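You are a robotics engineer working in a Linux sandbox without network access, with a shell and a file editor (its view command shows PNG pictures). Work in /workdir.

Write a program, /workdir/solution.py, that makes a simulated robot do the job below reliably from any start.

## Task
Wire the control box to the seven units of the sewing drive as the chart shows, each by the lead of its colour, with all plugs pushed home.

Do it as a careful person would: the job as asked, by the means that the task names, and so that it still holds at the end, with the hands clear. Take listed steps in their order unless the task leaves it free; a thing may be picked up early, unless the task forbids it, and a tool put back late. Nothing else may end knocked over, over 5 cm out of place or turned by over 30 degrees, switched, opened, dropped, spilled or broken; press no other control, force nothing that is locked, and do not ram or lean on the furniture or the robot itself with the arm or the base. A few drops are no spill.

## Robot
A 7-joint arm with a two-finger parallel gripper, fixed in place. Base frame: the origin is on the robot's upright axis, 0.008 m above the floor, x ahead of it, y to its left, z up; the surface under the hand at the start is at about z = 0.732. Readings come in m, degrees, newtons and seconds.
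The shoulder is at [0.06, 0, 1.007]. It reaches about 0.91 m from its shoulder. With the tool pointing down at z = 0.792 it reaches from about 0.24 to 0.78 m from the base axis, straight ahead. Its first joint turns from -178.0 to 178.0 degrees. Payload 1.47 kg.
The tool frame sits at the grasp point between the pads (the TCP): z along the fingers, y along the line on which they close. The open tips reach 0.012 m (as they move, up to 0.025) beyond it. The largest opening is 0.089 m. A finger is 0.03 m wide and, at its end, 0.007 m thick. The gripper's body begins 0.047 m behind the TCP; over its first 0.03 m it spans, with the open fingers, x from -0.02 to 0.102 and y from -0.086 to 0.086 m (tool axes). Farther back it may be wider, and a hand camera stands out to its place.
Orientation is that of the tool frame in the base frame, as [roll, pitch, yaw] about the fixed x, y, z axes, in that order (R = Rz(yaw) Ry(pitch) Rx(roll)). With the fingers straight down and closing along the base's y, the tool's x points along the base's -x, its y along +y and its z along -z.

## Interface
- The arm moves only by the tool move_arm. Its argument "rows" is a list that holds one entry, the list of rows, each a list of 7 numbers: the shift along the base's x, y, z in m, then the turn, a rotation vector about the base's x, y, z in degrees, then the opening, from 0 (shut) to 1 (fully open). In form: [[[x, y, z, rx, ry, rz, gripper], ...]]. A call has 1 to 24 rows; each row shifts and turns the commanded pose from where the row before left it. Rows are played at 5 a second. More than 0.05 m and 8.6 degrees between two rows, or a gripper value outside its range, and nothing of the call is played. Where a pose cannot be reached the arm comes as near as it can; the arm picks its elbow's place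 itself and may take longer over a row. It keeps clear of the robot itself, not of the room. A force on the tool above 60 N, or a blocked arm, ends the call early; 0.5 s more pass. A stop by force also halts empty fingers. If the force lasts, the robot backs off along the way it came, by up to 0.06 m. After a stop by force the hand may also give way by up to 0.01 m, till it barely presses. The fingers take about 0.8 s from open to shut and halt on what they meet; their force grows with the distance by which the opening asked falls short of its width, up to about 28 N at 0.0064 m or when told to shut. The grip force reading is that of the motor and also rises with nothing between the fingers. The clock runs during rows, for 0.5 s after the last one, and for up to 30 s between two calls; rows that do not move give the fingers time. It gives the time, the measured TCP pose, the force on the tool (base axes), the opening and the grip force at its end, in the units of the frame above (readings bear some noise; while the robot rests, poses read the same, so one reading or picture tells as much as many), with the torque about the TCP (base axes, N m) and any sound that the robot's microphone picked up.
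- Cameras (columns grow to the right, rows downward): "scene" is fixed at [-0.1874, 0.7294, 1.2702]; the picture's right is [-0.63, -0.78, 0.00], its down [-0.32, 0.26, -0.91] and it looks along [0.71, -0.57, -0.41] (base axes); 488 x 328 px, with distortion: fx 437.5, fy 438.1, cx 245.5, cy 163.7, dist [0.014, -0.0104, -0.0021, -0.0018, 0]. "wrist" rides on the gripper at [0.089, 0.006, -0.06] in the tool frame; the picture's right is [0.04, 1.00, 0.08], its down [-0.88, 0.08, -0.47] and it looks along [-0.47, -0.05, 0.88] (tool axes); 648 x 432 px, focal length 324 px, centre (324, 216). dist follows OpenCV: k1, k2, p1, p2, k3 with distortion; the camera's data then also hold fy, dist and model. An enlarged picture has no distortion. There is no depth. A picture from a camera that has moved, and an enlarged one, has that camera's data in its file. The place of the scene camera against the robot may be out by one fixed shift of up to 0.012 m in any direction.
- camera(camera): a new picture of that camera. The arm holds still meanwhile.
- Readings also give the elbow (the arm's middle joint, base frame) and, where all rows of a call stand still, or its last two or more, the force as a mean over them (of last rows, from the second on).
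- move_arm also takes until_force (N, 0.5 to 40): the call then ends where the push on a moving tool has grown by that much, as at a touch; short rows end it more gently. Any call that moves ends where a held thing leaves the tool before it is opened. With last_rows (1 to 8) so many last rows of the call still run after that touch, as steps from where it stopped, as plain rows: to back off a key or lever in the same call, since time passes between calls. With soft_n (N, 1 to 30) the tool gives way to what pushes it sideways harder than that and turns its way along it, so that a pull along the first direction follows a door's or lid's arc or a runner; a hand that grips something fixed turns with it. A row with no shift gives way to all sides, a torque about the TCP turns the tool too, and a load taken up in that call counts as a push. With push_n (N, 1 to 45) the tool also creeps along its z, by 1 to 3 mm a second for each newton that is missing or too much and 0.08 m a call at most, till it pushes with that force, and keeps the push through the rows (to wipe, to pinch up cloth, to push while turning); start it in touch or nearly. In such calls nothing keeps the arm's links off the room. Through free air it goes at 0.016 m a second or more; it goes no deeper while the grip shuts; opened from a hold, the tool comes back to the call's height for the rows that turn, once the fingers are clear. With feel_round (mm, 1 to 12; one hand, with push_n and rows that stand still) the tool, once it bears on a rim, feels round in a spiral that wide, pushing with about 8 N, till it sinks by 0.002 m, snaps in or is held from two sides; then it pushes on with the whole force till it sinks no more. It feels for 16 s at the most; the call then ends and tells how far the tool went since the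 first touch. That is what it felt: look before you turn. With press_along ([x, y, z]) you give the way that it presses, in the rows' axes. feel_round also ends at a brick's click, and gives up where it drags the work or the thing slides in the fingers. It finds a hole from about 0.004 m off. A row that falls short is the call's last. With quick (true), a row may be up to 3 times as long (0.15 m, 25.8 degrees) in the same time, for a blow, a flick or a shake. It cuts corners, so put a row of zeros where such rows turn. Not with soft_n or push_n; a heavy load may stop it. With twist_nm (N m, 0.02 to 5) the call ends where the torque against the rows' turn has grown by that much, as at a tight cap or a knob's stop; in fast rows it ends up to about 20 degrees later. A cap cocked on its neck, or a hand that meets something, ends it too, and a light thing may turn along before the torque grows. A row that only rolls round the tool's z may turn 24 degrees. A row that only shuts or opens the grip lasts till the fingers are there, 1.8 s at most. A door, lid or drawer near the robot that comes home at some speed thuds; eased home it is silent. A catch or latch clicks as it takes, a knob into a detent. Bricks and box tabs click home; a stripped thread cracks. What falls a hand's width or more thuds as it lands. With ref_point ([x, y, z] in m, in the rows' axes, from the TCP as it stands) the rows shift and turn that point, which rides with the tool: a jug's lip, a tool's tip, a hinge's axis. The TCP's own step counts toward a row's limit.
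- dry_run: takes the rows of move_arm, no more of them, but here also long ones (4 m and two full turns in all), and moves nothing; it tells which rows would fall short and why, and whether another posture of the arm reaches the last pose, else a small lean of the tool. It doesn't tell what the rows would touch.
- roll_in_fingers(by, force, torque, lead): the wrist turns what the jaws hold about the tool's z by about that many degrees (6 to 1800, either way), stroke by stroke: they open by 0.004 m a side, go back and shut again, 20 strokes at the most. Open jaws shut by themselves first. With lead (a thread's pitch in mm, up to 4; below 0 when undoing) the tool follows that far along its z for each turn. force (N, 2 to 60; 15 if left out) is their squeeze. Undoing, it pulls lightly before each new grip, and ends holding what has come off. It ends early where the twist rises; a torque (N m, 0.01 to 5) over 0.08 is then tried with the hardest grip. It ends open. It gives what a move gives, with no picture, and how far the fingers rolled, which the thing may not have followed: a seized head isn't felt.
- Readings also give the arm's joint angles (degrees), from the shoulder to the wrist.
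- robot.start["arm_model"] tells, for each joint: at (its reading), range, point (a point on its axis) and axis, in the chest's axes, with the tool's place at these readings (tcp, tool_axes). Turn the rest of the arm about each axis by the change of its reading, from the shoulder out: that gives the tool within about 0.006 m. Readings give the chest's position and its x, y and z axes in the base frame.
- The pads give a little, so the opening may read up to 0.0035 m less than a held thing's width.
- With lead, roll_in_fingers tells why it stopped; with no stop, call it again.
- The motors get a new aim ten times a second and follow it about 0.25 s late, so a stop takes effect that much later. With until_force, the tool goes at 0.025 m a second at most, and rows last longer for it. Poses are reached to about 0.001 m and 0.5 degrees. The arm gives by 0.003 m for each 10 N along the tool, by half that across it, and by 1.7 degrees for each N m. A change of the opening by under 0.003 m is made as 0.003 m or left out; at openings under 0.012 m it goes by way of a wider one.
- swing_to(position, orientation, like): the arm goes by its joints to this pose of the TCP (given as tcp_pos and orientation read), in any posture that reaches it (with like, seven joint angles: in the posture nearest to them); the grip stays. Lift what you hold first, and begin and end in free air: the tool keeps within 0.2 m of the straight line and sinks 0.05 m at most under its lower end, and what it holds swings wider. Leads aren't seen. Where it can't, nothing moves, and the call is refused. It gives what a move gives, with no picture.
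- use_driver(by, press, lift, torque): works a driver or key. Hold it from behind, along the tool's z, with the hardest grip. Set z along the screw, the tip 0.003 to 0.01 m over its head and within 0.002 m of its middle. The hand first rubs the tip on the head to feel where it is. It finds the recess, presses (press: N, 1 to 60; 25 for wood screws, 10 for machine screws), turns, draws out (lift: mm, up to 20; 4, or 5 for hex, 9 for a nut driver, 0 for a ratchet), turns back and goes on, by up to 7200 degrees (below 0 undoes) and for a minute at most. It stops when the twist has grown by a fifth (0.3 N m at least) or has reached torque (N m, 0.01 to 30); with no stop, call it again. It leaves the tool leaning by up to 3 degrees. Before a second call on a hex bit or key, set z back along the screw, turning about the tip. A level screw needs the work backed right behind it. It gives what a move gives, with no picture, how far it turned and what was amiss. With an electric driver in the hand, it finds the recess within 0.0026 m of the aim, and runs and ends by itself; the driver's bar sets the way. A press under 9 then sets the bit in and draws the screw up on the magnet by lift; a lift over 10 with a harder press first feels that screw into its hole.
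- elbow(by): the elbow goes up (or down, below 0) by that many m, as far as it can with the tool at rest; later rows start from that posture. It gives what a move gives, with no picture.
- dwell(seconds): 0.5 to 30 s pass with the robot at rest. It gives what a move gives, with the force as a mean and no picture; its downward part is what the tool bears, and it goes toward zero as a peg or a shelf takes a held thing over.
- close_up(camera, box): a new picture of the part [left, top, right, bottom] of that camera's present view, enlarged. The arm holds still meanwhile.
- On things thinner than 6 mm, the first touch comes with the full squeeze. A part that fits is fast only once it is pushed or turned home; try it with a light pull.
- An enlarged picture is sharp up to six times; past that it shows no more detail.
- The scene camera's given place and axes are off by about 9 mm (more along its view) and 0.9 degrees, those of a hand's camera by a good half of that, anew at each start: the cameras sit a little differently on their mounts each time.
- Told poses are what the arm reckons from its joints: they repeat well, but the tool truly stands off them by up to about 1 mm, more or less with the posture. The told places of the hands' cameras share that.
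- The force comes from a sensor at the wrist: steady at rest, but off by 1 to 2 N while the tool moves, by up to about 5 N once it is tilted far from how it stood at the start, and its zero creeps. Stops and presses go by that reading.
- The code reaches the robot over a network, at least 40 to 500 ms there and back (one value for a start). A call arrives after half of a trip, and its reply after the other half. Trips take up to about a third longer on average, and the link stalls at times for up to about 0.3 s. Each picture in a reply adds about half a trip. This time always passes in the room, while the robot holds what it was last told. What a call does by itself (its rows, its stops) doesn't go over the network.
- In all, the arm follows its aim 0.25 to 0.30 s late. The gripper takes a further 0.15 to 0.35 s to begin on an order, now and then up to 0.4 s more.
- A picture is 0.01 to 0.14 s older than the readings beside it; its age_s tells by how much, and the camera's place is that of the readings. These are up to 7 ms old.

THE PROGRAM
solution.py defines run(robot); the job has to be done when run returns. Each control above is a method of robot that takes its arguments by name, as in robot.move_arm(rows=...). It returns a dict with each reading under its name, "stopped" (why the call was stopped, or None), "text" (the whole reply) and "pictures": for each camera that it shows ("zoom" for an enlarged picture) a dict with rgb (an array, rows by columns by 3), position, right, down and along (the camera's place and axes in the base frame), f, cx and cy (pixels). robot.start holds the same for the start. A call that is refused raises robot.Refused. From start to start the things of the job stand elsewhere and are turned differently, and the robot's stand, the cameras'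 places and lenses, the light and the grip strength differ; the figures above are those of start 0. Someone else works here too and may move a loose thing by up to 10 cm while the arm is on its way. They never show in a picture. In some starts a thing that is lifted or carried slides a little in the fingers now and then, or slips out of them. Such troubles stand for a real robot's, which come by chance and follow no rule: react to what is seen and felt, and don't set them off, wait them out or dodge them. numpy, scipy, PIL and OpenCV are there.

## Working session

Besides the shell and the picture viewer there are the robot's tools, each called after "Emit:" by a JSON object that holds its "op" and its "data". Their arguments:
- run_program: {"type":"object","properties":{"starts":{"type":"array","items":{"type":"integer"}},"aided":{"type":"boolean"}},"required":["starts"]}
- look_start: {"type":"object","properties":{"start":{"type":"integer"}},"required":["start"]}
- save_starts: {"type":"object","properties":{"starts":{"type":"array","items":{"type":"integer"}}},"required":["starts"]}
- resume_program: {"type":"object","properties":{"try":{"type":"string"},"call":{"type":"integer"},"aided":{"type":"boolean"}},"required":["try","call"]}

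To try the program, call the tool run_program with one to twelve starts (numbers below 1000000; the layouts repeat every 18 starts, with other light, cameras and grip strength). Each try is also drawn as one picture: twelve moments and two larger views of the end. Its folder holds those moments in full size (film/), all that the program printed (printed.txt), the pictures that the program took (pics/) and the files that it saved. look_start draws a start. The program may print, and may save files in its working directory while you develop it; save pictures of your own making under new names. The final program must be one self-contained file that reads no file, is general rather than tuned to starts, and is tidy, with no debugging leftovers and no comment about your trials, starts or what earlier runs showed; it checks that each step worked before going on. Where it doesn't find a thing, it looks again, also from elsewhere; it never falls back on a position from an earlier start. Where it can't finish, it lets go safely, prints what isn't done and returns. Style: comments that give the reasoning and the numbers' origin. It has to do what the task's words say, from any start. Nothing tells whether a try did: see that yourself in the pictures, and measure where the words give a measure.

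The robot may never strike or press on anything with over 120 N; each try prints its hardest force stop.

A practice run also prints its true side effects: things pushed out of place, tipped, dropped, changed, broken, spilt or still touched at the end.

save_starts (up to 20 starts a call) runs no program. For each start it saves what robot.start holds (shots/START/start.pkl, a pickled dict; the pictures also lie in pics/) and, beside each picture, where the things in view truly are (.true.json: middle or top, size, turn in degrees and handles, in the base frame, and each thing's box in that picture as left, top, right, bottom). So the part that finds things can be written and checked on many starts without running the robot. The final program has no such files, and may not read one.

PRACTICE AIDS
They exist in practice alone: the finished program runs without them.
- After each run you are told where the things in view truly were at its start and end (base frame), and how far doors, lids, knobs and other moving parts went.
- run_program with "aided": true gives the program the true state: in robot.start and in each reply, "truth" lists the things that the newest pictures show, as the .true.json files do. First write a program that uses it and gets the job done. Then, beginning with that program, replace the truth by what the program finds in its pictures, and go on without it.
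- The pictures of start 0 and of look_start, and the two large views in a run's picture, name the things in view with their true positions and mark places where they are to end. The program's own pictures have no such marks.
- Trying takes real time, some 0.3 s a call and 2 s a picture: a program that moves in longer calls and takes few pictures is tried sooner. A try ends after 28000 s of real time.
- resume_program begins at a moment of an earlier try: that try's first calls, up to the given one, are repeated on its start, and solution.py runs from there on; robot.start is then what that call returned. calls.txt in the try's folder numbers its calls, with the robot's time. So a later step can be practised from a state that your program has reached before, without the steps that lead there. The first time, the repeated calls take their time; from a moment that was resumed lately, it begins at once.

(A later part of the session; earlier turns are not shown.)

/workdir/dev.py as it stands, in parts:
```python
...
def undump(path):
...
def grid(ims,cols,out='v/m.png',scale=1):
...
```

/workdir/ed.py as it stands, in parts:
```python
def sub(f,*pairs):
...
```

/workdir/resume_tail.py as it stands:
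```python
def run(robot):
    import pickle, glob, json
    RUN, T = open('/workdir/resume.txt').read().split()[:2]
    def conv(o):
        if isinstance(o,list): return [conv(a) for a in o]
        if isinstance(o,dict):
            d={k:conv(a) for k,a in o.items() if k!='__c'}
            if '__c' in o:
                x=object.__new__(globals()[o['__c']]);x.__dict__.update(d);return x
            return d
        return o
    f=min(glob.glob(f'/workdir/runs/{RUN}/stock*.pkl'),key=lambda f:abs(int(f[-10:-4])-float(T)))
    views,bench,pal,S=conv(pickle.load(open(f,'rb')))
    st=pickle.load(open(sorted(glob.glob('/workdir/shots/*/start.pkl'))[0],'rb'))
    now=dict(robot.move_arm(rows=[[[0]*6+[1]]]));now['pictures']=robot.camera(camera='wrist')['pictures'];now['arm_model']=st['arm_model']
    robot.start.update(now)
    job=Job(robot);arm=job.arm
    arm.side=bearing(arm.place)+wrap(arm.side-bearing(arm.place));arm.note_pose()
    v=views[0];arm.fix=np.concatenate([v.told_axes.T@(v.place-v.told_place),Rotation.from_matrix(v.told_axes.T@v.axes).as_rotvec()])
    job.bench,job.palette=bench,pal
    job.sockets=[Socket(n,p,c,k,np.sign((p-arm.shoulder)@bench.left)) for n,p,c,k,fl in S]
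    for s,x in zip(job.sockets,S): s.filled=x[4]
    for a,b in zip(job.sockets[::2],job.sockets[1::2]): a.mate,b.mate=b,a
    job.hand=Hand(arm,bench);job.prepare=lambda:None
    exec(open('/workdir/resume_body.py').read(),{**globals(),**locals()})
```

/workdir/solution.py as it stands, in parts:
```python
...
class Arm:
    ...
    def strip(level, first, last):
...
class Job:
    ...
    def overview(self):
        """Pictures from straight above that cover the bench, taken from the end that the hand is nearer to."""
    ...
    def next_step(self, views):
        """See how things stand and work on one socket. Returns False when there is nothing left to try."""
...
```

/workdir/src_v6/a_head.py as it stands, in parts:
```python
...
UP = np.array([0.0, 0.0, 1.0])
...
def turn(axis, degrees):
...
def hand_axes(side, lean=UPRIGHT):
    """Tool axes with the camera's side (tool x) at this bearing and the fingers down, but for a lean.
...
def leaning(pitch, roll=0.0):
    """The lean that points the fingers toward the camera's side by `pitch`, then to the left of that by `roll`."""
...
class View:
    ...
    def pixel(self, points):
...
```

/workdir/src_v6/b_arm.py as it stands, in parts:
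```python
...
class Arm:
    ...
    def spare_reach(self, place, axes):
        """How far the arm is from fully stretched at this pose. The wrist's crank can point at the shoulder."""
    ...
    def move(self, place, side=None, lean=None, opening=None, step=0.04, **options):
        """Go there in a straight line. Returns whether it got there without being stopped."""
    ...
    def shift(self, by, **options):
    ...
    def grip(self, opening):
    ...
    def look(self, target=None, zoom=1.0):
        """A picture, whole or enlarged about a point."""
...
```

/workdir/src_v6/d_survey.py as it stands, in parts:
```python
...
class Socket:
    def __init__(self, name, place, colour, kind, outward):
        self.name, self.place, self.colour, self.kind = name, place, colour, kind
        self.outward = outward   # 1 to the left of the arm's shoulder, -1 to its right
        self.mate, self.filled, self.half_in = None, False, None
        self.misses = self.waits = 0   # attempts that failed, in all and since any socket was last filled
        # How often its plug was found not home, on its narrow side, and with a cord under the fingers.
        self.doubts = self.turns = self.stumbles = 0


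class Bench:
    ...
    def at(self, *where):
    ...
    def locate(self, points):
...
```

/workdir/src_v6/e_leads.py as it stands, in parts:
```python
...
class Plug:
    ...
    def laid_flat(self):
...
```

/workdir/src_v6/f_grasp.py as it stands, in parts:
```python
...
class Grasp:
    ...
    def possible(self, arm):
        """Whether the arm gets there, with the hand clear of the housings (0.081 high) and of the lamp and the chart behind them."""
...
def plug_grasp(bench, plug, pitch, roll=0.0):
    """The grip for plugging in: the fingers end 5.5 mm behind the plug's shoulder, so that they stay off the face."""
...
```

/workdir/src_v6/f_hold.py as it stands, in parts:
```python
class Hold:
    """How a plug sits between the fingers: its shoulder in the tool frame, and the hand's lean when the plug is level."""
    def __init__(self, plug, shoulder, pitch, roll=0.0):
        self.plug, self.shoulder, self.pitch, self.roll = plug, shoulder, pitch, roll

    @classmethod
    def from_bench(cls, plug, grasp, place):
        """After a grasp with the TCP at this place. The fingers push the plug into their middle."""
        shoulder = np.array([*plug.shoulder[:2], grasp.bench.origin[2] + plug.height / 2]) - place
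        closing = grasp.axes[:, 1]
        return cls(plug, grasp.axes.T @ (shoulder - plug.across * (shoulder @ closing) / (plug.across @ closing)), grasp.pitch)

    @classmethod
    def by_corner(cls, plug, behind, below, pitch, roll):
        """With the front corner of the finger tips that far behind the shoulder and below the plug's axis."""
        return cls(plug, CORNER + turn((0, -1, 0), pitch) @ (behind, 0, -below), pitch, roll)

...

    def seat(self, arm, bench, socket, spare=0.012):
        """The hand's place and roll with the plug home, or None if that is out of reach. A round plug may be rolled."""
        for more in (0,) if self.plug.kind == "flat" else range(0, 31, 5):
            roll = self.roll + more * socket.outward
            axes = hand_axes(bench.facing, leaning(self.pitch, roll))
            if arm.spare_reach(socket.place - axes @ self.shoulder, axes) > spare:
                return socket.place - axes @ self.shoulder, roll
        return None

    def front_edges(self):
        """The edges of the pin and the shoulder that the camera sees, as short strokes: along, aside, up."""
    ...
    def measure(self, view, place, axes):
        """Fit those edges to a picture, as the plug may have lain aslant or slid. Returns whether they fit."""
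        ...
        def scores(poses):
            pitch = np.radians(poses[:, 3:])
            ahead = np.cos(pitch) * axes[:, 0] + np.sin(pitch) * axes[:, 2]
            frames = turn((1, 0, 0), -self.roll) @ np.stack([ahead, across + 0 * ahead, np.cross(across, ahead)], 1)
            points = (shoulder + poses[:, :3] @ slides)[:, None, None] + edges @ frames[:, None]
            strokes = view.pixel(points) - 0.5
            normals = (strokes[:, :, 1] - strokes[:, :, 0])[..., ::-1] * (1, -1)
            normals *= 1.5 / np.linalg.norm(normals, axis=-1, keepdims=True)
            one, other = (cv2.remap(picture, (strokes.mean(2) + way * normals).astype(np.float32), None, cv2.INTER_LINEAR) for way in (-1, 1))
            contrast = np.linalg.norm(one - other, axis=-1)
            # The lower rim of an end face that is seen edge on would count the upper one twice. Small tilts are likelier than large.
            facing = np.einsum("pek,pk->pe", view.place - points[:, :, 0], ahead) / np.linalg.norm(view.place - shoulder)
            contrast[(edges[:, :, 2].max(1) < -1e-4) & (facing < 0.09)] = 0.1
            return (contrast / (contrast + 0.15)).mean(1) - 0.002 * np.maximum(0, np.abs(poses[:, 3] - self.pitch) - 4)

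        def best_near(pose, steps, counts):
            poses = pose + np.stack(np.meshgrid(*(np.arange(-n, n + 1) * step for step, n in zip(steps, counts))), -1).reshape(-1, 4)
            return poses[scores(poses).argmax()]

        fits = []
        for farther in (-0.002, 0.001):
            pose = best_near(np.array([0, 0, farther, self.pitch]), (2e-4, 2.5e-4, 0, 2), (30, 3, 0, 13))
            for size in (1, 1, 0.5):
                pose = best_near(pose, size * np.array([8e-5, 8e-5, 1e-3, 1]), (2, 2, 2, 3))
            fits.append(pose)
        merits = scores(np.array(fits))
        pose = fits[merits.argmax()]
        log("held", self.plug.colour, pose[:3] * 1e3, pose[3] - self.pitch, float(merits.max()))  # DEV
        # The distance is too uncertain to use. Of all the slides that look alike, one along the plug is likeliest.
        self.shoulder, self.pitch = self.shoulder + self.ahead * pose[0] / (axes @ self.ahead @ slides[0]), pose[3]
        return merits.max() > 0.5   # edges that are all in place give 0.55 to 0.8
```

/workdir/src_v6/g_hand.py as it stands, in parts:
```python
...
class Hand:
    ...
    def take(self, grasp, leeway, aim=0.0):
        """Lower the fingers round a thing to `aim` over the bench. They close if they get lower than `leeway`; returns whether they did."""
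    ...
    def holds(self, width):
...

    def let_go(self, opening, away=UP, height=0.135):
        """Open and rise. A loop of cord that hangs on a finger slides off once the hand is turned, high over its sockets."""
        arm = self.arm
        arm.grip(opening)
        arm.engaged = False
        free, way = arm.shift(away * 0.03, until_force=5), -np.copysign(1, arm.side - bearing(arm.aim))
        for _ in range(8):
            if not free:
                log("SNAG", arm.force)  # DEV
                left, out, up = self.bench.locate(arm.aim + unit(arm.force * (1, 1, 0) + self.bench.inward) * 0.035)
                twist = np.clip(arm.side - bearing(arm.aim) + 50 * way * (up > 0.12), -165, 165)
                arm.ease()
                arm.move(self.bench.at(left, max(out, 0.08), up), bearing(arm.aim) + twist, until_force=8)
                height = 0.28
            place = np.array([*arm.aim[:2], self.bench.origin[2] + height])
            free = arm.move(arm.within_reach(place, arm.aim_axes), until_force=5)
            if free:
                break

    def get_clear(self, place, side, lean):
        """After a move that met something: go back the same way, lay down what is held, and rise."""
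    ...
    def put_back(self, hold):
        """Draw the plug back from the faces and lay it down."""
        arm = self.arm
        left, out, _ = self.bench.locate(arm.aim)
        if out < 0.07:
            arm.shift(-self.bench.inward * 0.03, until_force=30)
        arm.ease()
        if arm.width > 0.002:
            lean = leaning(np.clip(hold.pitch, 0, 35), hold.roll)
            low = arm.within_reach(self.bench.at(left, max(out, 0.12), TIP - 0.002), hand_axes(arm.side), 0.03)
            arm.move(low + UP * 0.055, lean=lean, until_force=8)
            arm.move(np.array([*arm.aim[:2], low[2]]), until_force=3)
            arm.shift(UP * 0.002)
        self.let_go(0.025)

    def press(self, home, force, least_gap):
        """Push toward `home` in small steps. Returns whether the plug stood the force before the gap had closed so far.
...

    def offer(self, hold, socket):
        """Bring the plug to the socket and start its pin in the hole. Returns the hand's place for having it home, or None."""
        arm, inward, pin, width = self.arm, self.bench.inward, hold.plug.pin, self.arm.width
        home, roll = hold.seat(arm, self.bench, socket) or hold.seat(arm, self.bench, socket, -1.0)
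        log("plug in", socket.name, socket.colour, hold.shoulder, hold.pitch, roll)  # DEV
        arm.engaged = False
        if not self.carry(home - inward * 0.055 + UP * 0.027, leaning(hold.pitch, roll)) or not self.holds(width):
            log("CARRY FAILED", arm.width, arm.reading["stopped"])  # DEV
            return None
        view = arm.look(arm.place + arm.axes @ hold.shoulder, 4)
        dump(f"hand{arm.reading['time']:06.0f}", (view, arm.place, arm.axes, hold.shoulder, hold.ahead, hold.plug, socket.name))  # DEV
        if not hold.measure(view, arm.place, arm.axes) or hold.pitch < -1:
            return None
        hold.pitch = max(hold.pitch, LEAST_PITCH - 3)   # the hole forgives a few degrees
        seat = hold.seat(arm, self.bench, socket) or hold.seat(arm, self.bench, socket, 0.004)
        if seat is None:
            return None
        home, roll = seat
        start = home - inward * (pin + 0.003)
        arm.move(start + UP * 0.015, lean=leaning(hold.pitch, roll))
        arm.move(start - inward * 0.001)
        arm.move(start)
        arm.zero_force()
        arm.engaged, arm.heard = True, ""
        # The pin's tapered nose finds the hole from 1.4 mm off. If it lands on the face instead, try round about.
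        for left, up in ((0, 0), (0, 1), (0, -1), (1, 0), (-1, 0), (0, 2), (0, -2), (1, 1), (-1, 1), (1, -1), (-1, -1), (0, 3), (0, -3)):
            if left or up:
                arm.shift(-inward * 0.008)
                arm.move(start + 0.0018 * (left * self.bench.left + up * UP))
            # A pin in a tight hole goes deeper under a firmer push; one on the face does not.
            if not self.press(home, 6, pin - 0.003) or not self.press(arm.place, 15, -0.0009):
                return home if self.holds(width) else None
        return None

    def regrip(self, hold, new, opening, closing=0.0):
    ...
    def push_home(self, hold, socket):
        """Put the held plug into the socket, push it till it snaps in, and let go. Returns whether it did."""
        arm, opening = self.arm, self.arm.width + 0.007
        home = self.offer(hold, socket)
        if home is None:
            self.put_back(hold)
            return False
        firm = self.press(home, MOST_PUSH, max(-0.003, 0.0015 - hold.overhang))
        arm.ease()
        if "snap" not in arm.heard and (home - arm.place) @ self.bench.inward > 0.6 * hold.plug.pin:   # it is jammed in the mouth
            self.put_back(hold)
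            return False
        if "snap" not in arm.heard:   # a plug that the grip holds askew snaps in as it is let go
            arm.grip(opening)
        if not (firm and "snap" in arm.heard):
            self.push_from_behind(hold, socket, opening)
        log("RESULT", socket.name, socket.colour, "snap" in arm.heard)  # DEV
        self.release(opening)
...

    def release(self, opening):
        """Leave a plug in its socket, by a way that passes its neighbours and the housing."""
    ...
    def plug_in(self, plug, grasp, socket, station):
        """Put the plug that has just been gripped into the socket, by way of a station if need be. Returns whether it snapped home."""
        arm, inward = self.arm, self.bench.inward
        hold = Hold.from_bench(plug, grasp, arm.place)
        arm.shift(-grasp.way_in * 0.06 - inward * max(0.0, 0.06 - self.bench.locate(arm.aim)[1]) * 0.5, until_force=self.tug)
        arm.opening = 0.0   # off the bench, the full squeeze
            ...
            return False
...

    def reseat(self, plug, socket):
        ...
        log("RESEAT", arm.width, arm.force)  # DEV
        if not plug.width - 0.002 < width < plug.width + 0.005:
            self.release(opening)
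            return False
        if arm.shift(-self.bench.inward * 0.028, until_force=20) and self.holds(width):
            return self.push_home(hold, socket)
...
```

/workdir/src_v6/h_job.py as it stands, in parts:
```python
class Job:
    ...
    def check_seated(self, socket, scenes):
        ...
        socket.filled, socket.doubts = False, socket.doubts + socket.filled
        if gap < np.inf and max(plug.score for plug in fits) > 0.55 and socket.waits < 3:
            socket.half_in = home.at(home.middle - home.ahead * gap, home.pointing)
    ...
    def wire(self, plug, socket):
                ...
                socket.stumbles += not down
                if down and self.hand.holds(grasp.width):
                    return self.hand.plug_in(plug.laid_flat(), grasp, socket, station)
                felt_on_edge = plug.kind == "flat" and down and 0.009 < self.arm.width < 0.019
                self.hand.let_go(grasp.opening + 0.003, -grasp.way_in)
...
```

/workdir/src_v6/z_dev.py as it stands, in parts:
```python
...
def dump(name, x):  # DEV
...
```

```bash
cd /workdir && cat src/a_head.py; cat t32.py; for r in 020_start1 021_start1 025_start19 034_start37 037_start55; do grep -A12 "plug in.* -\?33" runs/$r/log.txt | grep -E "^held|^plug in|mv" | cut -c1-70 | head -4; ls runs/$r/hand*.pkl | tr '\n' ' ' | sed 's/runs[^ ]*hand//g'; echo; done
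```

```text
import cv2
import numpy as np
from scipy import ndimage
from scipy.optimize import least_squares, linear_sum_assignment
from scipy.sparse.csgraph import dijkstra
from scipy.spatial.transform import Rotation

UP = np.array([0.0, 0.0, 1.0])
UPRIGHT = np.zeros(3)


def unit(v):
    return np.asarray(v, float) / np.linalg.norm(v)


def heading(degrees):
    """The level unit vector with this bearing from the base's x, or one for each of many."""
    angle = np.radians(degrees)
    return np.stack([np.cos(angle), np.sin(angle), 0 * angle], -1)


def bearing(v):
    return np.degrees(np.arctan2(v[..., 1], v[..., 0]))


def wrap(degrees):
    return (degrees + 180.0) % 360.0 - 180.0


def turn(axis, degrees):
    return Rotation.from_rotvec(np.asarray(axis, float) * degrees, degrees=True).as_matrix()


def hand_axes(side, lean=UPRIGHT):
    """Tool axes with the camera's side (tool x) at this bearing and the fingers down, but for a lean.

    The lean is a rotation vector in degrees, in axes that are turned to that bearing.
    """
    return turn(UP, side) @ turn(lean, 1.0) @ np.diag([1.0, -1.0, -1.0])


def leaning(pitch, roll=0.0):
    """The lean that points the fingers toward the camera's side by `pitch`, then to the left of that by `roll`."""
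    return Rotation.from_euler("yx", [-pitch, roll], degrees=True).as_rotvec(degrees=True)


def disc(radius):
    size = 2 * int(round(radius)) + 1
    return cv2.getStructuringElement(cv2.MORPH_ELLIPSE, (size, size))


class View:
    """A picture with its pinhole camera. Pixel centres lie at half numbers."""

    def __init__(self, picture, fix=None):
        self.rgb = picture["rgb"]
        self.f, self.centre = picture["f"], np.array([picture["cx"], picture["cy"]])
        self.size = np.array(self.rgb.shape[1::-1])
        self.told_place = np.array(picture["position"], float)
        told = np.stack([picture[k] for k in ("right", "down", "along")], 1)
        self.told_axes = Rotation.from_matrix(told).as_matrix()
        self.correct(np.zeros(6) if fix is None else fix)

    def correct(self, fix):
        """Apply the mount's error: a shift and a rotation vector in the camera's own axes."""
        self.place = self.told_place + self.told_axes @ fix[:3]
        self.axes = self.told_axes @ Rotation.from_rotvec(fix[3:]).as_matrix()
        return self

    def pixel(self, points):
        local = (np.asarray(points) - self.place) @ self.axes
        return self.centre + self.f * local[..., :2] / np.maximum(local[..., 2:], 1e-3)

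    def shows(self, points, margin=0):
        px = self.pixel(points)
        return np.all((px >= margin) & (px <= self.size - margin), axis=-1)

    def ray(self, pixels):
        flat = (np.asarray(pixels, float) - self.centre) / self.f
        rays = np.concatenate([flat, np.ones_like(flat[..., :1])], -1) @ self.axes.T
        return rays / np.linalg.norm(rays, axis=-1, keepdims=True)

    def on_plane(self, pixels, point, normal=UP):
        rays = self.ray(pixels)
        return self.place + rays * (((point - self.place) @ normal) / (rays @ normal))[..., None]

    def sample(self, points, image=None):
        """The picture (or an image of its size) at a two-dimensional array of points."""
        px = (self.pixel(points) - 0.5).astype(np.float32)
        image = self.rgb if image is None else image
        return cv2.remap(image, px[..., 0], px[..., 1], cv2.INTER_LINEAR, borderMode=cv2.BORDER_REPLICATE)
exec(open('dev.py').read())
import re
st=pickle.load(open(sorted(glob.glob('shots/*/start.pkl'))[0],'rb'))
class R: start=st
arm=Arm(R)
for r in sorted(glob.glob('/workdir/runs/02[12]_start*')):
    for l in open(r+'/log.txt'):
        m=re.match(r'    mv ([\d.]+) (\[.*?\]) (\[.*?\]) F (\[.*?\]) M .*? w ([\d.]+) (\[.*?\])',l)
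        if m and 'out of reach' in l and float(m[1])>60:
            p=np.array(eval(m[2]));A=Rotation.from_euler('xyz',eval(m[3]),degrees=True).as_matrix()
            print(r[-11:],m[1],p,m[3],m[5],m[6],round(arm.spare_reach(p,A),4),l.split(': ',1)[1][-75:].strip())
plug in the unit for port 1 blue [0.0196, 0.0, 0.0268] 22 33.0
    mv 144.9 [0.5583, 0.6294, 0.8234] [-144.8, -18.3, -19.0] F [0.0, -
held blue [0.36, 0.5, -3.5] 5.5 0.3486
    mv 148.5 [0.5223, 0.6333, 0.8165] [-144.1, -22.7, -21.8] F [0.4, -
000104.pkl 000145.pkl 000403.pkl 000482.pkl 000558.pkl 000674.pkl 000782.pkl 001028.pkl 001322.pkl 001526.pkl 001655.pkl 001874.pkl 002076.pkl 002187.pkl 002392.pkl 002476.pkl 002588.pkl 002668.pkl 002805.pkl 
plug in the unit for port 1 blue [0.0196, 0.0, 0.0268] 22 33.0
    mv 146.0 [0.5585, 0.63, 0.8228] [-145.0, -18.5, -18.9] F [0.1, 0.0
held blue [-0.88, -0.38, 1.0] 0.5 0.5519
    mv 148.5 [0.599, 0.6249, 0.8106] [-145.0, -18.5, -19.0] F [0.0, -0
000105.pkl 000146.pkl 000270.pkl 000342.pkl 000421.pkl 000537.pkl 000649.pkl 000754.pkl 000864.pkl 000946.pkl 001023.pkl 001108.pkl 001186.pkl 001295.pkl 001377.pkl 
plug in the unit for port 1 blue [0.0196, 0.0, 0.0268] 22 33.0
    mv 164.2 [0.5589, 0.6295, 0.8216] [-145.0, -18.2, -19.2] F [0.4, -
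held blue [1.32, -0.54, -1.0] 3.0 0.6877
    mv 167.1 [0.5965, 0.6263, 0.8094] [-144.5, -20.8, -20.4] F [0.3, -
000111.pkl 000164.pkl 000542.pkl 000591.pkl 000735.pkl 000827.pkl 000941.pkl 001069.pkl 001156.pkl 001250.pkl 001343.pkl 001430.pkl 001579.pkl 001667.pkl 001760.pkl 001915.pkl 002017.pkl 
plug in the unit for port 1 blue [0.0196, 0.0, 0.0268] 22 33.0
    mv 139.0 [0.5591, 0.6305, 0.8229] [-145.0, -18.3, -18.9] F [1.6, -
held blue [0.48, -0.17, 0.0] 5.5 0.6479
    mv 141.3 [0.5973, 0.6278, 0.8083] [-143.9, -22.8, -22.3] F [1.8, -
000096.pkl 000139.pkl 000268.pkl 000340.pkl 000414.pkl 000522.pkl 000706.pkl 000804.pkl 000979.pkl 001052.pkl 001139.pkl 001216.pkl 001288.pkl 001421.pkl 001498.pkl 
plug in the unit for port 1 blue [0.0196, 0.0, 0.0268] 22 33.0
    mv 311.2 [0.5603, 0.6302, 0.8229] [-145.1, -18.3, -18.8] F [-0.3, 
held blue [0.6, 0.46, 1.0] 0.5 0.6538
    mv 312.8 [0.5977, 0.6272, 0.8099] [-144.6, -18.7, -19.3] F [-0.1, 
000082.pkl 000174.pkl 000272.pkl 000311.pkl 000448.pkl 000511.pkl 000575.pkl 000643.pkl 000742.pkl 000815.pkl 000908.pkl 000999.pkl 001063.pkl 001129.pkl 001194.pkl 001257.pkl 001382.pkl 001456.pkl 
```

```bash
cd /workdir && cat > /tmp/e.py <<'E'
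from ed import *
sub('f_hold.py',
('''        self.plug, self.shoulder, self.pitch, self.roll = plug, shoulder, pitch, roll

    @classmethod
    def from_bench(cls, plug, grasp, place):
        """After a grasp with the TCP at this place. The fingers push the plug into their middle."""
        shoulder = np.array([*plug.shoulder[:2], grasp.bench.origin[2] + plug.height / 2]) - place
        closing = grasp.axes[:, 1]
        return cls(plug, grasp.axes.T @ (shoulder - plug.across * (shoulder @ closing) / (plug.across @ closing)), grasp.pitch)
''','''        self.plug, self.shoulder, self.pitch, self.roll = plug, shoulder, pitch, roll
        self.askew = False   # whether a flat plug is held across its corners, at a roll that has to be measured

    @classmethod
    def from_bench(cls, plug, grasp, place, width=0.0):
        """After a grasp that has left the TCP at this place and the fingers this far open. They push the plug into their middle."""
        askew = width > plug.width + 0.001
        height = 1.35 * plug.height if plug.kind == "flat" and (askew or grasp.roll) else plug.height   # it stands on a corner
        shoulder, closing = np.array([*plug.shoulder[:2], grasp.bench.origin[2] + height / 2]) - place, grasp.axes[:, 1]
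        hold = cls(plug, grasp.axes.T @ (shoulder - plug.across * (shoulder @ closing) / (plug.across @ closing)), grasp.pitch)
        hold.askew = askew
        return hold
'''),
('''            pitch = np.radians(poses[:, 3:])
            ahead = np.cos(pitch) * axes[:, 0] + np.sin(pitch) * axes[:, 2]
            frames = turn((1, 0, 0), -self.roll) @ np.stack([ahead, across + 0 * ahead, np.cross(across, ahead)], 1)
''','''            pitch = np.radians(poses[:, 3:4])
            ahead = np.cos(pitch) * axes[:, 0] + np.sin(pitch) * axes[:, 2]
            frames = turn((1, 0, 0), -poses[:, 4:]) @ np.stack([ahead, across + 0 * ahead, np.cross(across, ahead)], 1)
'''),
('''zip(steps, counts))), -1).reshape(-1, 4)''','''zip(steps, counts))), -1).reshape(-1, 5)'''),
('''        for farther in (-0.002, 0.001):
            pose = best_near(np.array([0, 0, farther, self.pitch]), (2e-4, 2.5e-4, 0, 2), (30, 3, 0, 13))
            for size in (1, 1, 0.5):
                pose = best_near(pose, size * np.array([8e-5, 8e-5, 1e-3, 1]), (2, 2, 2, 3))
''','''        for farther, roll in [(0, roll) for roll in range(-55, 56, 10)] if self.askew else ((-0.002, self.roll), (0.001, self.roll)):
            pose = best_near(np.array([0, 0, farther, self.pitch, roll]), (2e-4, 2.5e-4, 0, 2, 0), (30, 3, 0, 13, 0))
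            for size in (1, 1, 0.5):
                pose = best_near(pose, size * np.array([8e-5, 8e-5, 1e-3, 1, 1.5]), (2, 2, 2, 3, 2 * self.askew))
'''),
('''pose[3] - self.pitch, float(merits.max()))''','''pose[3] - self.pitch, float(merits.max()), pose[4])'''),
('''        self.shoulder, self.pitch = self.shoulder + self.ahead * pose[0] / (axes @ self.ahead @ slides[0]), pose[3]
''','''        self.dev = (shoulder + pose[:3] @ slides, merits, fits)  # DEV
        self.shoulder = self.shoulder + self.ahead * pose[0] / (axes @ self.ahead @ slides[0])
        self.pitch, self.roll = pose[3:]
'''))
E
python3 -c "import sys;sys.path.insert(0,'.');exec(open('/tmp/e.py').read())"
cat > t40.py <<'E'
exec(open('dev.py').read())
ims=[]
for f in sys.argv[1:]:
    r,t=f.split(':');f=min(glob.glob(f'runs/{r}/hand*.pkl'),key=lambda f:abs(int(f[-10:-4])-float(t)))
    view,place,axes,sh,ahead,plug,name=undump(f)
    h=Hold(plug,sh,np.degrees(np.arctan2(ahead[2],ahead[0])));h.askew=plug.kind=='flat'
    t0=time.time();h.measure(view,place,axes);print(f,name,round(time.time()-t0,1),[(int(p[4]),round(float(m),2)) for m,p in zip(*h.dev[1:])])
    a=axes@h.ahead;F=turn((1,0,0),-h.roll)@np.stack([a,axes[:,1],np.cross(axes[:,1],a)])
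    im=view.rgb.copy()
    for s in view.pixel(h.dev[0]+h.front_edges()@F): cv2.line(im,tuple(s[0].astype(int).tolist()),tuple(s[1].astype(int).tolist()),(255,0,0),1)
    ims.append(im[20:380,130:520])
grid(ims,4)
E
python3 t40.py 021_start1:146 025_start19:164 034_start37:139 037_start55:311 037_start55:82 037_start55:174 037_start55:272 037_start64:500
```

```text
held blue [-0.88, -0.37, 1.0] 0.5 0.5555 33.5
runs/021_start1/hand000146.pkl the unit for port 1 3.3 [(-59, 0.36), (-51, 0.34), (-37, 0.33), (-25, 0.33), (-7, 0.33), (2, 0.35), (8, 0.36), (22, 0.4), (32, 0.55), (33, 0.56), (44, 0.54), (53, 0.48)]
held blue [1.32, -0.54, -1.0] 3.0 0.6891 32.75
runs/025_start19/hand000164.pkl the unit for port 1 3.3 [(-58, 0.45), (-45, 0.42), (-32, 0.42), (-31, 0.42), (-10, 0.42), (2, 0.42), (12, 0.46), (22, 0.6), (32, 0.69), (32, 0.69), (37, 0.63), (48, 0.59)]
held blue [0.64, -0.12, 0.0] 2.5 0.6462 33.5
runs/034_start37/hand000139.pkl the unit for port 1 3.3 [(-54, 0.43), (-43, 0.44), (-41, 0.44), (-30, 0.44), (-9, 0.44), (2, 0.44), (12, 0.5), (22, 0.56), (32, 0.64), (33, 0.65), (46, 0.59), (56, 0.58)]
held blue [0.6, 0.46, 1.0] 0.5 0.6537 32.75
runs/037_start55/hand000311.pkl the unit for port 1 3.2 [(-56, 0.41), (-46, 0.41), (-32, 0.4), (-32, 0.4), (-8, 0.39), (-2, 0.44), (9, 0.46), (22, 0.54), (32, 0.65), (32, 0.65), (38, 0.59), (51, 0.58)]
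held blue [0.32, -0.32, 0.5] 1.0 0.6968 -1.75
runs/037_start55/hand000082.pkl port 1 3.4 [(-50, 0.42), (-43, 0.42), (-38, 0.42), (-21, 0.34), (-7, 0.66), (-1, 0.7), (-1, 0.7), (7, 0.59), (19, 0.42), (34, 0.4), (48, 0.4), (55, 0.4)]
held blue [0.04, 0.22, 0.0] 1.0 0.6716 1.25
runs/037_start55/hand000174.pkl port 1 3.3 [(-50, 0.4), (-48, 0.42), (-38, 0.39), (-18, 0.41), (-7, 0.6), (0, 0.67), (1, 0.67), (7, 0.61), (26, 0.43), (29, 0.41), (46, 0.4), (54, 0.43)]
held blue [-0.12, 0.32, 0.5] 1.0 0.6789 1.75
runs/037_start55/hand000272.pkl port 1 3.3 [(-51, 0.4), (-48, 0.4), (-35, 0.41), (-22, 0.41), (-9, 0.58), (1, 0.68), (1, 0.68), (7, 0.62), (22, 0.41), (34, 0.41), (45, 0.41), (56, 0.41)]
held blue [1.2, 0.65, 0.0] 0.5 0.7233 1.0
runs/037_start64/hand000496.pkl port 1 3.3 [(-56, 0.46), (-48, 0.45), (-35, 0.46), (-17, 0.52), (-7, 0.57), (1, 0.72), (1, 0.72), (7, 0.56), (17, 0.5), (28, 0.42), (39, 0.38), (57, 0.44)]
```

View /workdir/v/m.png

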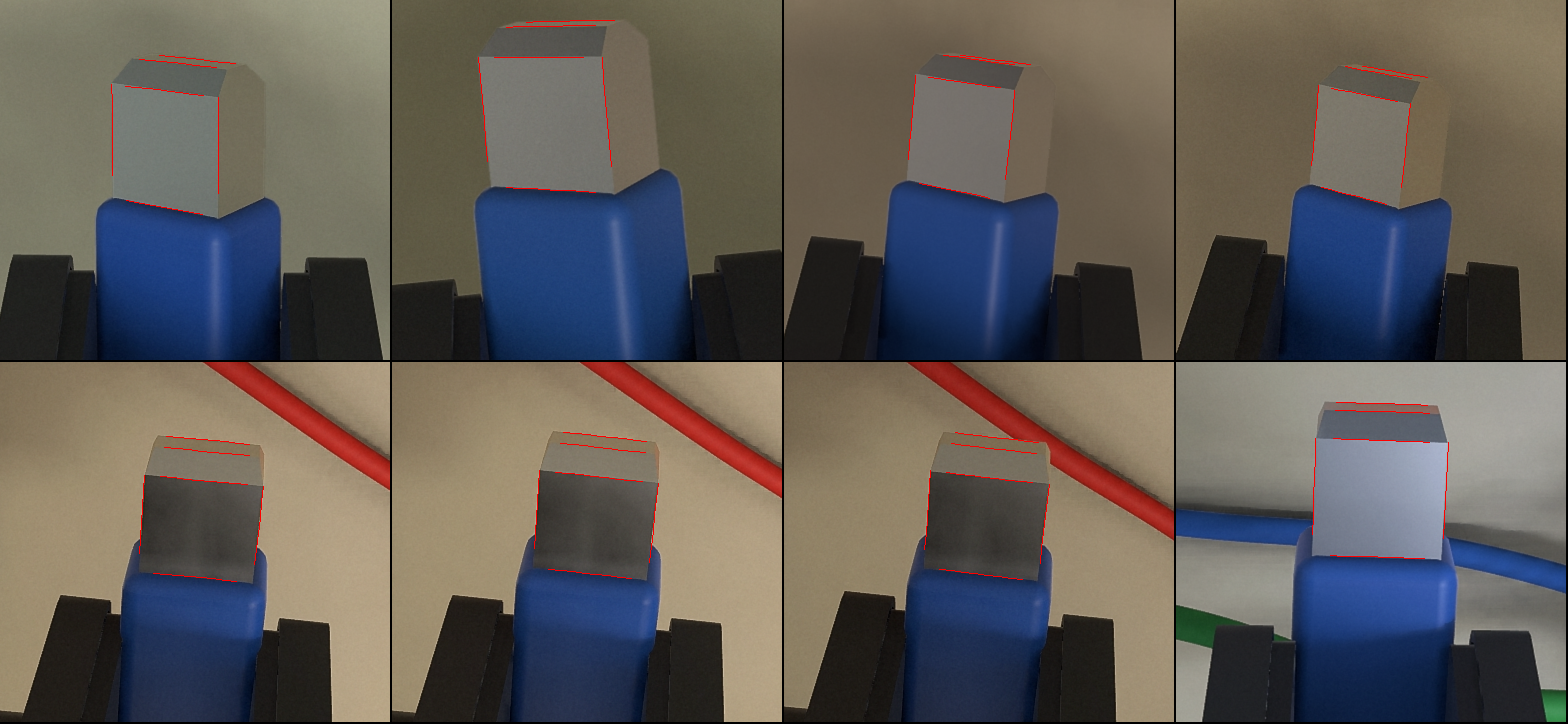

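```bash
cd /workdir && cat > /tmp/e.py <<'E'
from ed import *
sub('f_hold.py',
('range(-55, 56, 10)','range(-75, 76, 10)'),
('''        askew = width > plug.width + 0.001
        height = 1.35 * plug.height if plug.kind == "flat" and (askew or grasp.roll) else plug.height   # it stands on a corner
''','''        askew = width > plug.width + 0.001
        height = 1.35 * plug.height if plug.kind == "flat" and (askew or grasp.roll) else plug.height   # it stands on a corner
'''),
('''    def seat(self, arm, bench, socket, spare=0.012):
        """The hand's place and roll with the plug home, or None if that is out of reach. A round plug may be rolled."""
        for more in (0,) if self.plug.kind == "flat" else range(0, 31, 5):
            roll = self.roll + more * socket.outward
            axes = hand_axes(bench.facing, leaning(self.pitch, roll))
            if arm.spare_reach(socket.place - axes @ self.shoulder, axes) > spare:
''','''    def rolls_at(self, bench, socket):
        """The hand's rolls at which the plug goes in: any for a round plug. The bevel of a flat pin makes up for 10 degrees."""
        if self.plug.kind != "flat":
            return socket.outward * np.arange(0.0, 31.0, 5.0)
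        if not self.askew:
            return [self.roll]
        # Past 25 degrees a finger would meet the plug in the next port, and past 36 the camera the housing.
        beside = np.sign(self.roll) * (bench.locate(socket.place)[0] - np.array(bench.plugged))
        most = 25 if np.any((beside > 0) & (beside < 0.05)) else 36
        return [roll for roll in self.roll - np.sign(self.roll) * np.arange(0, 11, 2) if abs(roll) <= most]

    def seat(self, arm, bench, socket, spare=0.012):
        """The hand's place and roll with the plug home, or None if that is out of reach."""
        for roll in self.rolls_at(bench, socket):
            axes = hand_axes(bench.facing, leaning(self.pitch, roll))
            if arm.spare_reach(socket.place - axes @ self.shoulder, axes) > spare:
'''))
sub('g_hand.py',
('''    def let_go(self, opening, away=UP''','''    def holds_corners(self, plug):
        return plug.kind == "flat" and plug.width + 0.001 < self.arm.width < np.hypot(plug.width, plug.height) + 0.0005

    def inspect(self, hold):
        """Correct a hold by a picture of the plug in the fingers. Returns whether the plug was made out."""
        arm = self.arm
        view = arm.look(arm.place + arm.axes @ hold.shoulder, 4)
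        dump(f"hand{arm.reading['time']:06.0f}", (view, arm.place, arm.axes, hold.shoulder, hold.ahead, hold.plug, ""))  # DEV
        return hold.measure(view, arm.place, arm.axes)

    def square_up(self, plug, grasp):
        """Take a flat plug that stands on a corner anew, leaning as it does if the bench allows. Returns the grasp that holds it."""
        arm = self.arm
        hold = Hold.from_bench(plug, grasp, arm.place, arm.width)
        if self.inspect(hold) and abs(hold.roll) > 16:
            leant = plug_grasp(self.bench, plug.at(plug.middle + UP * 0.002, plug.pointing), grasp.pitch, np.clip(-hold.roll, -24, 24))
            if leant.possible(arm):
                arm.grip(grasp.opening + 0.003)
                arm.shift(UP * 0.03, until_force=5)
                self.take(leant, 0.004)
                return leant
        return grasp

    def let_go(self, opening, away=UP'''),
('''        view = arm.look(arm.place + arm.axes @ hold.shoulder, 4)
        dump(f"hand{arm.reading['time']:06.0f}", (view, arm.place, arm.axes, hold.shoulder, hold.ahead, hold.plug, socket.name))  # DEV
        if not hold.measure(view, arm.place, arm.axes) or hold.pitch < -1:
''','''        if not self.inspect(hold) or hold.pitch < -1:
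'''),
('leaning(np.clip(hold.pitch, 0, 35), hold.roll)','leaning(np.clip(hold.pitch, 0, 35), np.clip(hold.roll, -35, 35))'),
('''        hold = Hold.from_bench(plug, grasp, arm.place)
        arm.shift(-grasp.way_in * 0.06''','''        hold = Hold.from_bench(plug, grasp, arm.place, arm.width)
        arm.shift(-grasp.way_in * 0.06'''),
('''        # The pin's tapered nose finds the hole from 1.4 mm off. If it lands on the face instead, try round about.
        for left, up in ((0, 0), (0, 1), (0, -1), (1, 0), (-1, 0), (0, 2), (0, -2), (1, 1), (-1, 1), (1, -1), (-1, -1), (0, 3), (0, -3)):
            if left or up:
                arm.shift(-inward * 0.008)
                arm.move(start + 0.0018 * (left * self.bench.left + up * UP))
            # A pin in a tight hole goes deeper under a firmer push; one on the face does not.
            if not self.press(home, 6, pin - 0.003) or not self.press(arm.place, 15, -0.0009):
                return home if self.holds(width) else None
        return None
''','''        return home if self.find_hole(start, home, pin) and (self.holds(width) or hold.askew and arm.width > hold.plug.height) else None
'''),
('''    def offer(self, hold, socket):''','''    def find_hole(self, start, home, pin):
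        """Start the pin in its hole. Its tapered nose finds that from 1.4 mm off; if it lands on the face instead, try round about."""
        arm, inward, face = self.arm, self.bench.inward, pin + 0.0017
        spots = ((0, 0), (0, -1), (0, 1), (0, 0), (1, 0), (-1, 0), (0, -2), (0, 2), (1, 1), (-1, 1), (1, -1), (-1, -1), (0, -3), (0, 3), (0, 0))
        for count, (left, up) in enumerate(spots):
            if count:
                arm.shift(-inward * 0.008)
                arm.move(start - inward * 0.002 + 0.0018 * (left * self.bench.left + up * UP))
            if not self.press(home, 6, pin - 0.003):
                return True
            # A tight hole takes a firmer push. On the face that would only slide the plug in the fingers, so the nose must be in.
            gap = (home - arm.place) @ inward
            if gap < face - 0.0012 and not self.press(arm.place, 15, -0.0009):
                return True
            face = max(face, gap)
        return False

    def offer(self, hold, socket):'''),
('''        if not plug.width - 0.002 < width < plug.width + 0.005:
            self.release(opening)
''','''        if not plug.width - 0.002 < width < plug.width + 0.005:
            socket.empty = width < 0.002 and socket.misses > 0
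            self.release(opening)
'''),
('''        arm, opening = self.arm, self.arm.width + 0.007
        home = self.offer(hold, socket)
''','''        arm, opening = self.arm, self.arm.width + 0.007
        home, socket.empty = self.offer(hold, socket), False
'''))
sub('h_job.py',
('''                if down and self.hand.holds(grasp.width):
                    return self.hand.plug_in(plug.laid_flat(), grasp, socket, station)
''','''                plug = plug.laid_flat()
                if down and self.hand.holds_corners(plug):
                    grasp = self.hand.square_up(plug, grasp)
                if down and (self.hand.holds(plug.width) or self.hand.holds_corners(plug)):
                    return self.hand.plug_in(plug, grasp, socket, station)
'''),
('''> 0.55 and socket.waits < 3:''','''> 0.55 and socket.waits < 3 and not socket.empty:'''))
sub('d_survey.py',
('''        self.misses = self.waits = 0 ''','''        self.empty = False   # felt to be so: a plug on the bench below can look as if it were half in
        self.misses = self.waits = 0 '''))
E
python3 -c "import sys;sys.path.insert(0,'.');exec(open('/tmp/e.py').read())"; ./build.sh; grep -n "=====" runs/037_start66/log.txt runs/037_start64/log.txt | grep -E "blue|purple"; sed -n 1,3p runs/037_start64/calls.txt; grep camera runs/037_start64/calls.txt | awk '{printf "%s|", $0}' | cut -c1-3000; echo; grep camera runs/037_start66/calls.txt | awk '{printf "%s|", $0}' | cut -c1-2500
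```

```text
runs/037_start66/log.txt:350:===== 420.7 port 7 purple
runs/037_start66/log.txt:396:===== 492.8 the unit for port 7 purple
runs/037_start66/log.txt:539:===== 751.2 port 7 purple
runs/037_start66/log.txt:763:===== 1071.5 port 7 purple
runs/037_start66/log.txt:877:===== 1274.7 the unit for port 1 blue
runs/037_start66/log.txt:944:===== 1351.0 port 1 blue
runs/037_start66/log.txt:1062:===== 1509.4 port 7 purple
runs/037_start64/log.txt:430:===== 467.0 port 1 blue
runs/037_start64/log.txt:494:===== 535.8 the unit for port 1 blue
runs/037_start64/log.txt:713:===== 889.0 the unit for port 1 blue
runs/037_start64/log.txt:832:===== 1084.7 the unit for port 7 purple
runs/037_start64/log.txt:896:===== 1153.6 port 7 purple
runs/037_start64/log.txt:959:===== 1217.8 the unit for port 1 blue
runs/037_start64/log.txt:1156:===== 1473.5 the unit for port 1 blue
runs/037_start64/log.txt:1363:===== 1776.7 the unit for port 1 blue
runs/037_start64/log.txt:1612:===== 2134.7 the unit for port 1 blue
1 2.3 s move_arm
2 2.4 s close_up
3 4.2 s move_arm
28 46.5 s camera|30 49.2 s camera|32 51.9 s camera|69 133.7 s camera|71 136.4 s camera|73 139.1 s camera|110 193.7 s camera|112 196.4 s camera|114 199.2 s camera|150 252.2 s camera|152 254.9 s camera|154 257.6 s camera|196 329.6 s camera|198 332.3 s camera|200 335.1 s camera|235 393.1 s camera|237 395.9 s camera|239 398.7 s camera|278 458.8 s camera|280 461.5 s camera|284 467.1 s camera|323 530.4 s camera|325 533.1 s camera|327 535.9 s camera|420 765.2 s camera|422 767.9 s camera|424 770.6 s camera|486 881.2 s camera|488 884.1 s camera|492 889.1 s camera|578 1077.4 s camera|580 1080.1 s camera|584 1084.9 s camera|621 1145.3 s camera|623 1148.0 s camera|627 1153.7 s camera|665 1212.5 s camera|667 1215.2 s camera|669 1217.9 s camera|769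 1398.2 s camera|771 1400.8 s camera|773 1403.5 s camera|811 1465.8 s camera|813 1468.5 s camera|817 1473.6 s camera|925 1699.2 s camera|927 1701.9 s camera|931 1706.8 s camera|968 1769.1 s camera|970 1771.8 s camera|974 1776.8 s camera|1065 1996.8 s camera|1067 1999.5 s camera|1069 2002.2 s camera|1105 2060.2 s camera|1107 2062.9 s camera|1111 2068.2 s camera|1149 2129.2 s camera|1151 2132.0 s camera|1153 2134.9 s camera|1191 2193.6 s camera|1193 2196.3 s camera|1195 2199.0 s camera|1197 2201.5 s camera|

29 49.9 s camera|31 52.9 s camera|33 55.9 s camera|76 131.1 s camera|78 134.1 s camera|80 137.1 s camera|122 210.8 s camera|124 213.7 s camera|126 216.9 s camera|192 335.7 s camera|196 341.5 s camera|198 344.6 s camera|235 414.8 s camera|237 417.8 s camera|239 421.0 s camera|262 487.0 s camera|264 490.1 s camera|266 493.1 s camera|373 742.6 s camera|377 748.5 s camera|379 751.5 s camera|463 934.6 s camera|465 937.6 s camera|469 943.2 s camera|471 947.6 s camera|538 1063.5 s camera|540 1066.5 s camera|544 1071.8 s camera|625 1266.6 s camera|627 1269.7 s camera|631 1274.9 s camera|671 1342.0 s camera|673 1345.0 s camera|677 1351.2 s camera|760 1503.7 s camera|762 1506.7 s camera|764 1509.7 s camera|844 1626.8 s camera|846 1629.9 s camera|848 1632.9 s camera|885 1700.5 s camera|887 1703.5 s camera|889 1706.5 s camera|926 1774.2 s camera|928 1777.2 s camera|932 1782.6 s camera|992 1892.5 s camera|994 1895.5 s camera|996 1898.5 s camera|1036 1969.2 s camera|1038 1972.2 s camera|1042 1978.5 s camera|1085 2052.4 s camera|1087 2055.4 s camera|1091 2060.9 s camera|1126 2125.8 s camera|1128 2128.8 s camera|1130 2131.8 s camera|1132 2137.4 s camera|
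```

```bash
cd /workdir && cat > /tmp/e.py <<'E'
from ed import *
sub('g_hand.py',('socket.empty = width < 0.002 and socket.misses > 0','socket.empty = width < 0.002'))
E
python3 -c "import sys;sys.path.insert(0,'.');exec(open('/tmp/e.py').read())"
python3 - <<'E'
s=open('resume_tail.py').read()
s=s.replace("RUN, T = open('/workdir/resume.txt').read().split()[:2]","RUN, T, COL = min((l.split() for l in open('/workdir/resume.txt') if l.strip()), key=lambda l: abs(float(l[1])-robot.start['time']))")
open('resume_tail.py','w').write(s)
E
cat > resume.txt <<'E'
037_start64 889.1 blue
037_start66 751.5 purple
037_start66 1071.8 purple
037_start64 1776.8 blue
E
cat > resume_body.py <<'E'
for s in job.sockets: s.misses = 0 if s.colour == COL else 99
for _ in range(2):
    try:
        if not job.next_step(job.overview()): break
    except Caught as caught:
        job.hand.get_clear(*caught.args)
E
./build.sh; cat resume_tail.py >> solution.py
```

```text
(no output)
```

Emit:
{"op": "resume_program", "data": {"try": "037_start66", "call": 379, "aided": true}}

```text
start 66: the program ran to its end; ended at 946 s after 140 calls; force stops 0; side effects: none; picture: runs/038_start66/film.png
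truly, at the start (base frame, m): blue lead middle [0.198, 0.525, 0.74]; blue plug middle [0.022, 0.712, 0.743], turned 43.0 degrees; blue plug middle [0.371, 0.335, 0.743], turned -137.0 degrees; green lead middle [0.35, 0.557, 0.74]; green plug middle [0.488, 0.361, 0.743], turned 168.0 degrees; yellow lead middle [0.188, 0.428, 0.74]; yellow plug middle [-0.012, 0.579, 0.743], turned 58.0 degrees; yellow plug middle [0.36, 0.253, 0.743], turned -102.0 degrees; red lead middle [0.282, 0.467, 0.74]; red plug middle [0.088, 0.589, 0.743], turned 94.0 degrees; red plug middle [0.453, 0.289, 0.743], turned -123.0 degrees; white lead middle [0.239, 0.299, 0.74]; white plug middle [0.077, 0.492, 0.743], turned 27.0 degrees; white plug middle [0.399, 0.104, 0.743], turned -155.0 degrees; orange lead middle [0.293, 0.498, 0.74]; orange plug middle [0.115, 0.679, 0.743], turned 60.0 degrees
truly, at the end (base frame, m): blue lead middle [0.196, 0.523, 0.74]; blue plug middle [0.022, 0.712, 0.743], turned 43.0 degrees; blue plug middle [0.354, 0.322, 0.743], turned -148.0 degrees; green lead middle [0.311, 0.504, 0.778]; green plug middle [0.314, 0.658, 0.779], turned -49.0 degrees; green plug middle [0.391, 0.569, 0.779], turned -48.0 degrees; yellow lead middle [0.188, 0.428, 0.74]; yellow plug middle [-0.012, 0.579, 0.743], turned 58.0 degrees; yellow plug middle [0.36, 0.253, 0.743], turned -102.0 degrees; red lead middle [0.283, 0.464, 0.74]; red plug middle [0.088, 0.592, 0.743], turned 91.0 degrees; red plug middle [0.447, 0.277, 0.743], turned -128.0 degrees; white lead middle [0.239, 0.299, 0.74]; white plug middle [0.077, 0.492, 0.743], turned 27.0 degrees; white plug middle [0.399, 0.104, 0.743], turned -155.0 degrees; orange lead middle [0.411, 0.348, 0.757]
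```

Emit:
{"op": "resume_program", "data": {"try": "037_start64", "call": 492, "aided": true}}

```text
start 64: the program ran to its end; ended at 1338 s after 354 calls; force stops 0; side effects: none; picture: runs/039_start64/film.png
truly, at the start (base frame, m): blue lead middle [0.324, 0.507, 0.747]; blue plug middle [0.124, 0.644, 0.747], turned 36.0 degrees; blue plug middle [0.499, 0.368, 0.747], turned -172.0 degrees; green lead middle [0.536, 0.362, 0.745]; green plug middle [0.384, 0.572, 0.747], turned 32.0 degrees; green plug middle [0.697, 0.16, 0.747], turned -141.0 degrees; yellow lead middle [0.269, 0.364, 0.744]; yellow plug middle [0.068, 0.525, 0.747], turned 45.0 degrees; yellow plug middle [0.435, 0.179, 0.747], turned -172.0 degrees; red lead middle [0.448, 0.362, 0.745]; red plug middle [0.303, 0.574, 0.747], turned 37.0 degrees; red plug middle [0.595, 0.153, 0.747], turned -144.0 degrees; white lead middle [0.347, 0.24, 0.744]; white plug middle [0.145, 0.384, 0.747], turned 48.0 degrees; white plug middle [0.507, 0.055, 0.747], turned -152.0 degrees; orange lead middle [0.475, 0.418, 0.745]
truly, at the end (base frame, m): blue lead middle [0.285, 0.538, 0.755]; blue plug middle [0.247, 0.724, 0.786], turned -47.0 degrees; blue plug middle [0.427, 0.524, 0.785], turned -46.0 degrees; green lead middle [0.409, 0.449, 0.768]; green plug middle [0.375, 0.584, 0.786], turned -48.0 degrees; green plug middle [0.451, 0.499, 0.786], turned -48.0 degrees; yellow lead middle [0.271, 0.363, 0.744]; yellow plug middle [0.069, 0.524, 0.747], turned 46.0 degrees; yellow plug middle [0.463, 0.194, 0.747], turned -152.0 degrees; red lead middle [0.498, 0.349, 0.767]; red plug middle [0.496, 0.445, 0.786], turned -50.0 degrees; red plug middle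 [0.674, 0.249, 0.785], turned -48.0 degrees; white lead middle [0.347, 0.24, 0.744]; white plug middle [0.145, 0.384, 0.747], turned 48.0 degrees; white plug middle [0.507, 0.055, 0.747], turned -151.0 degrees; orange lead middle [0.481, 0.377, 0.767]
```

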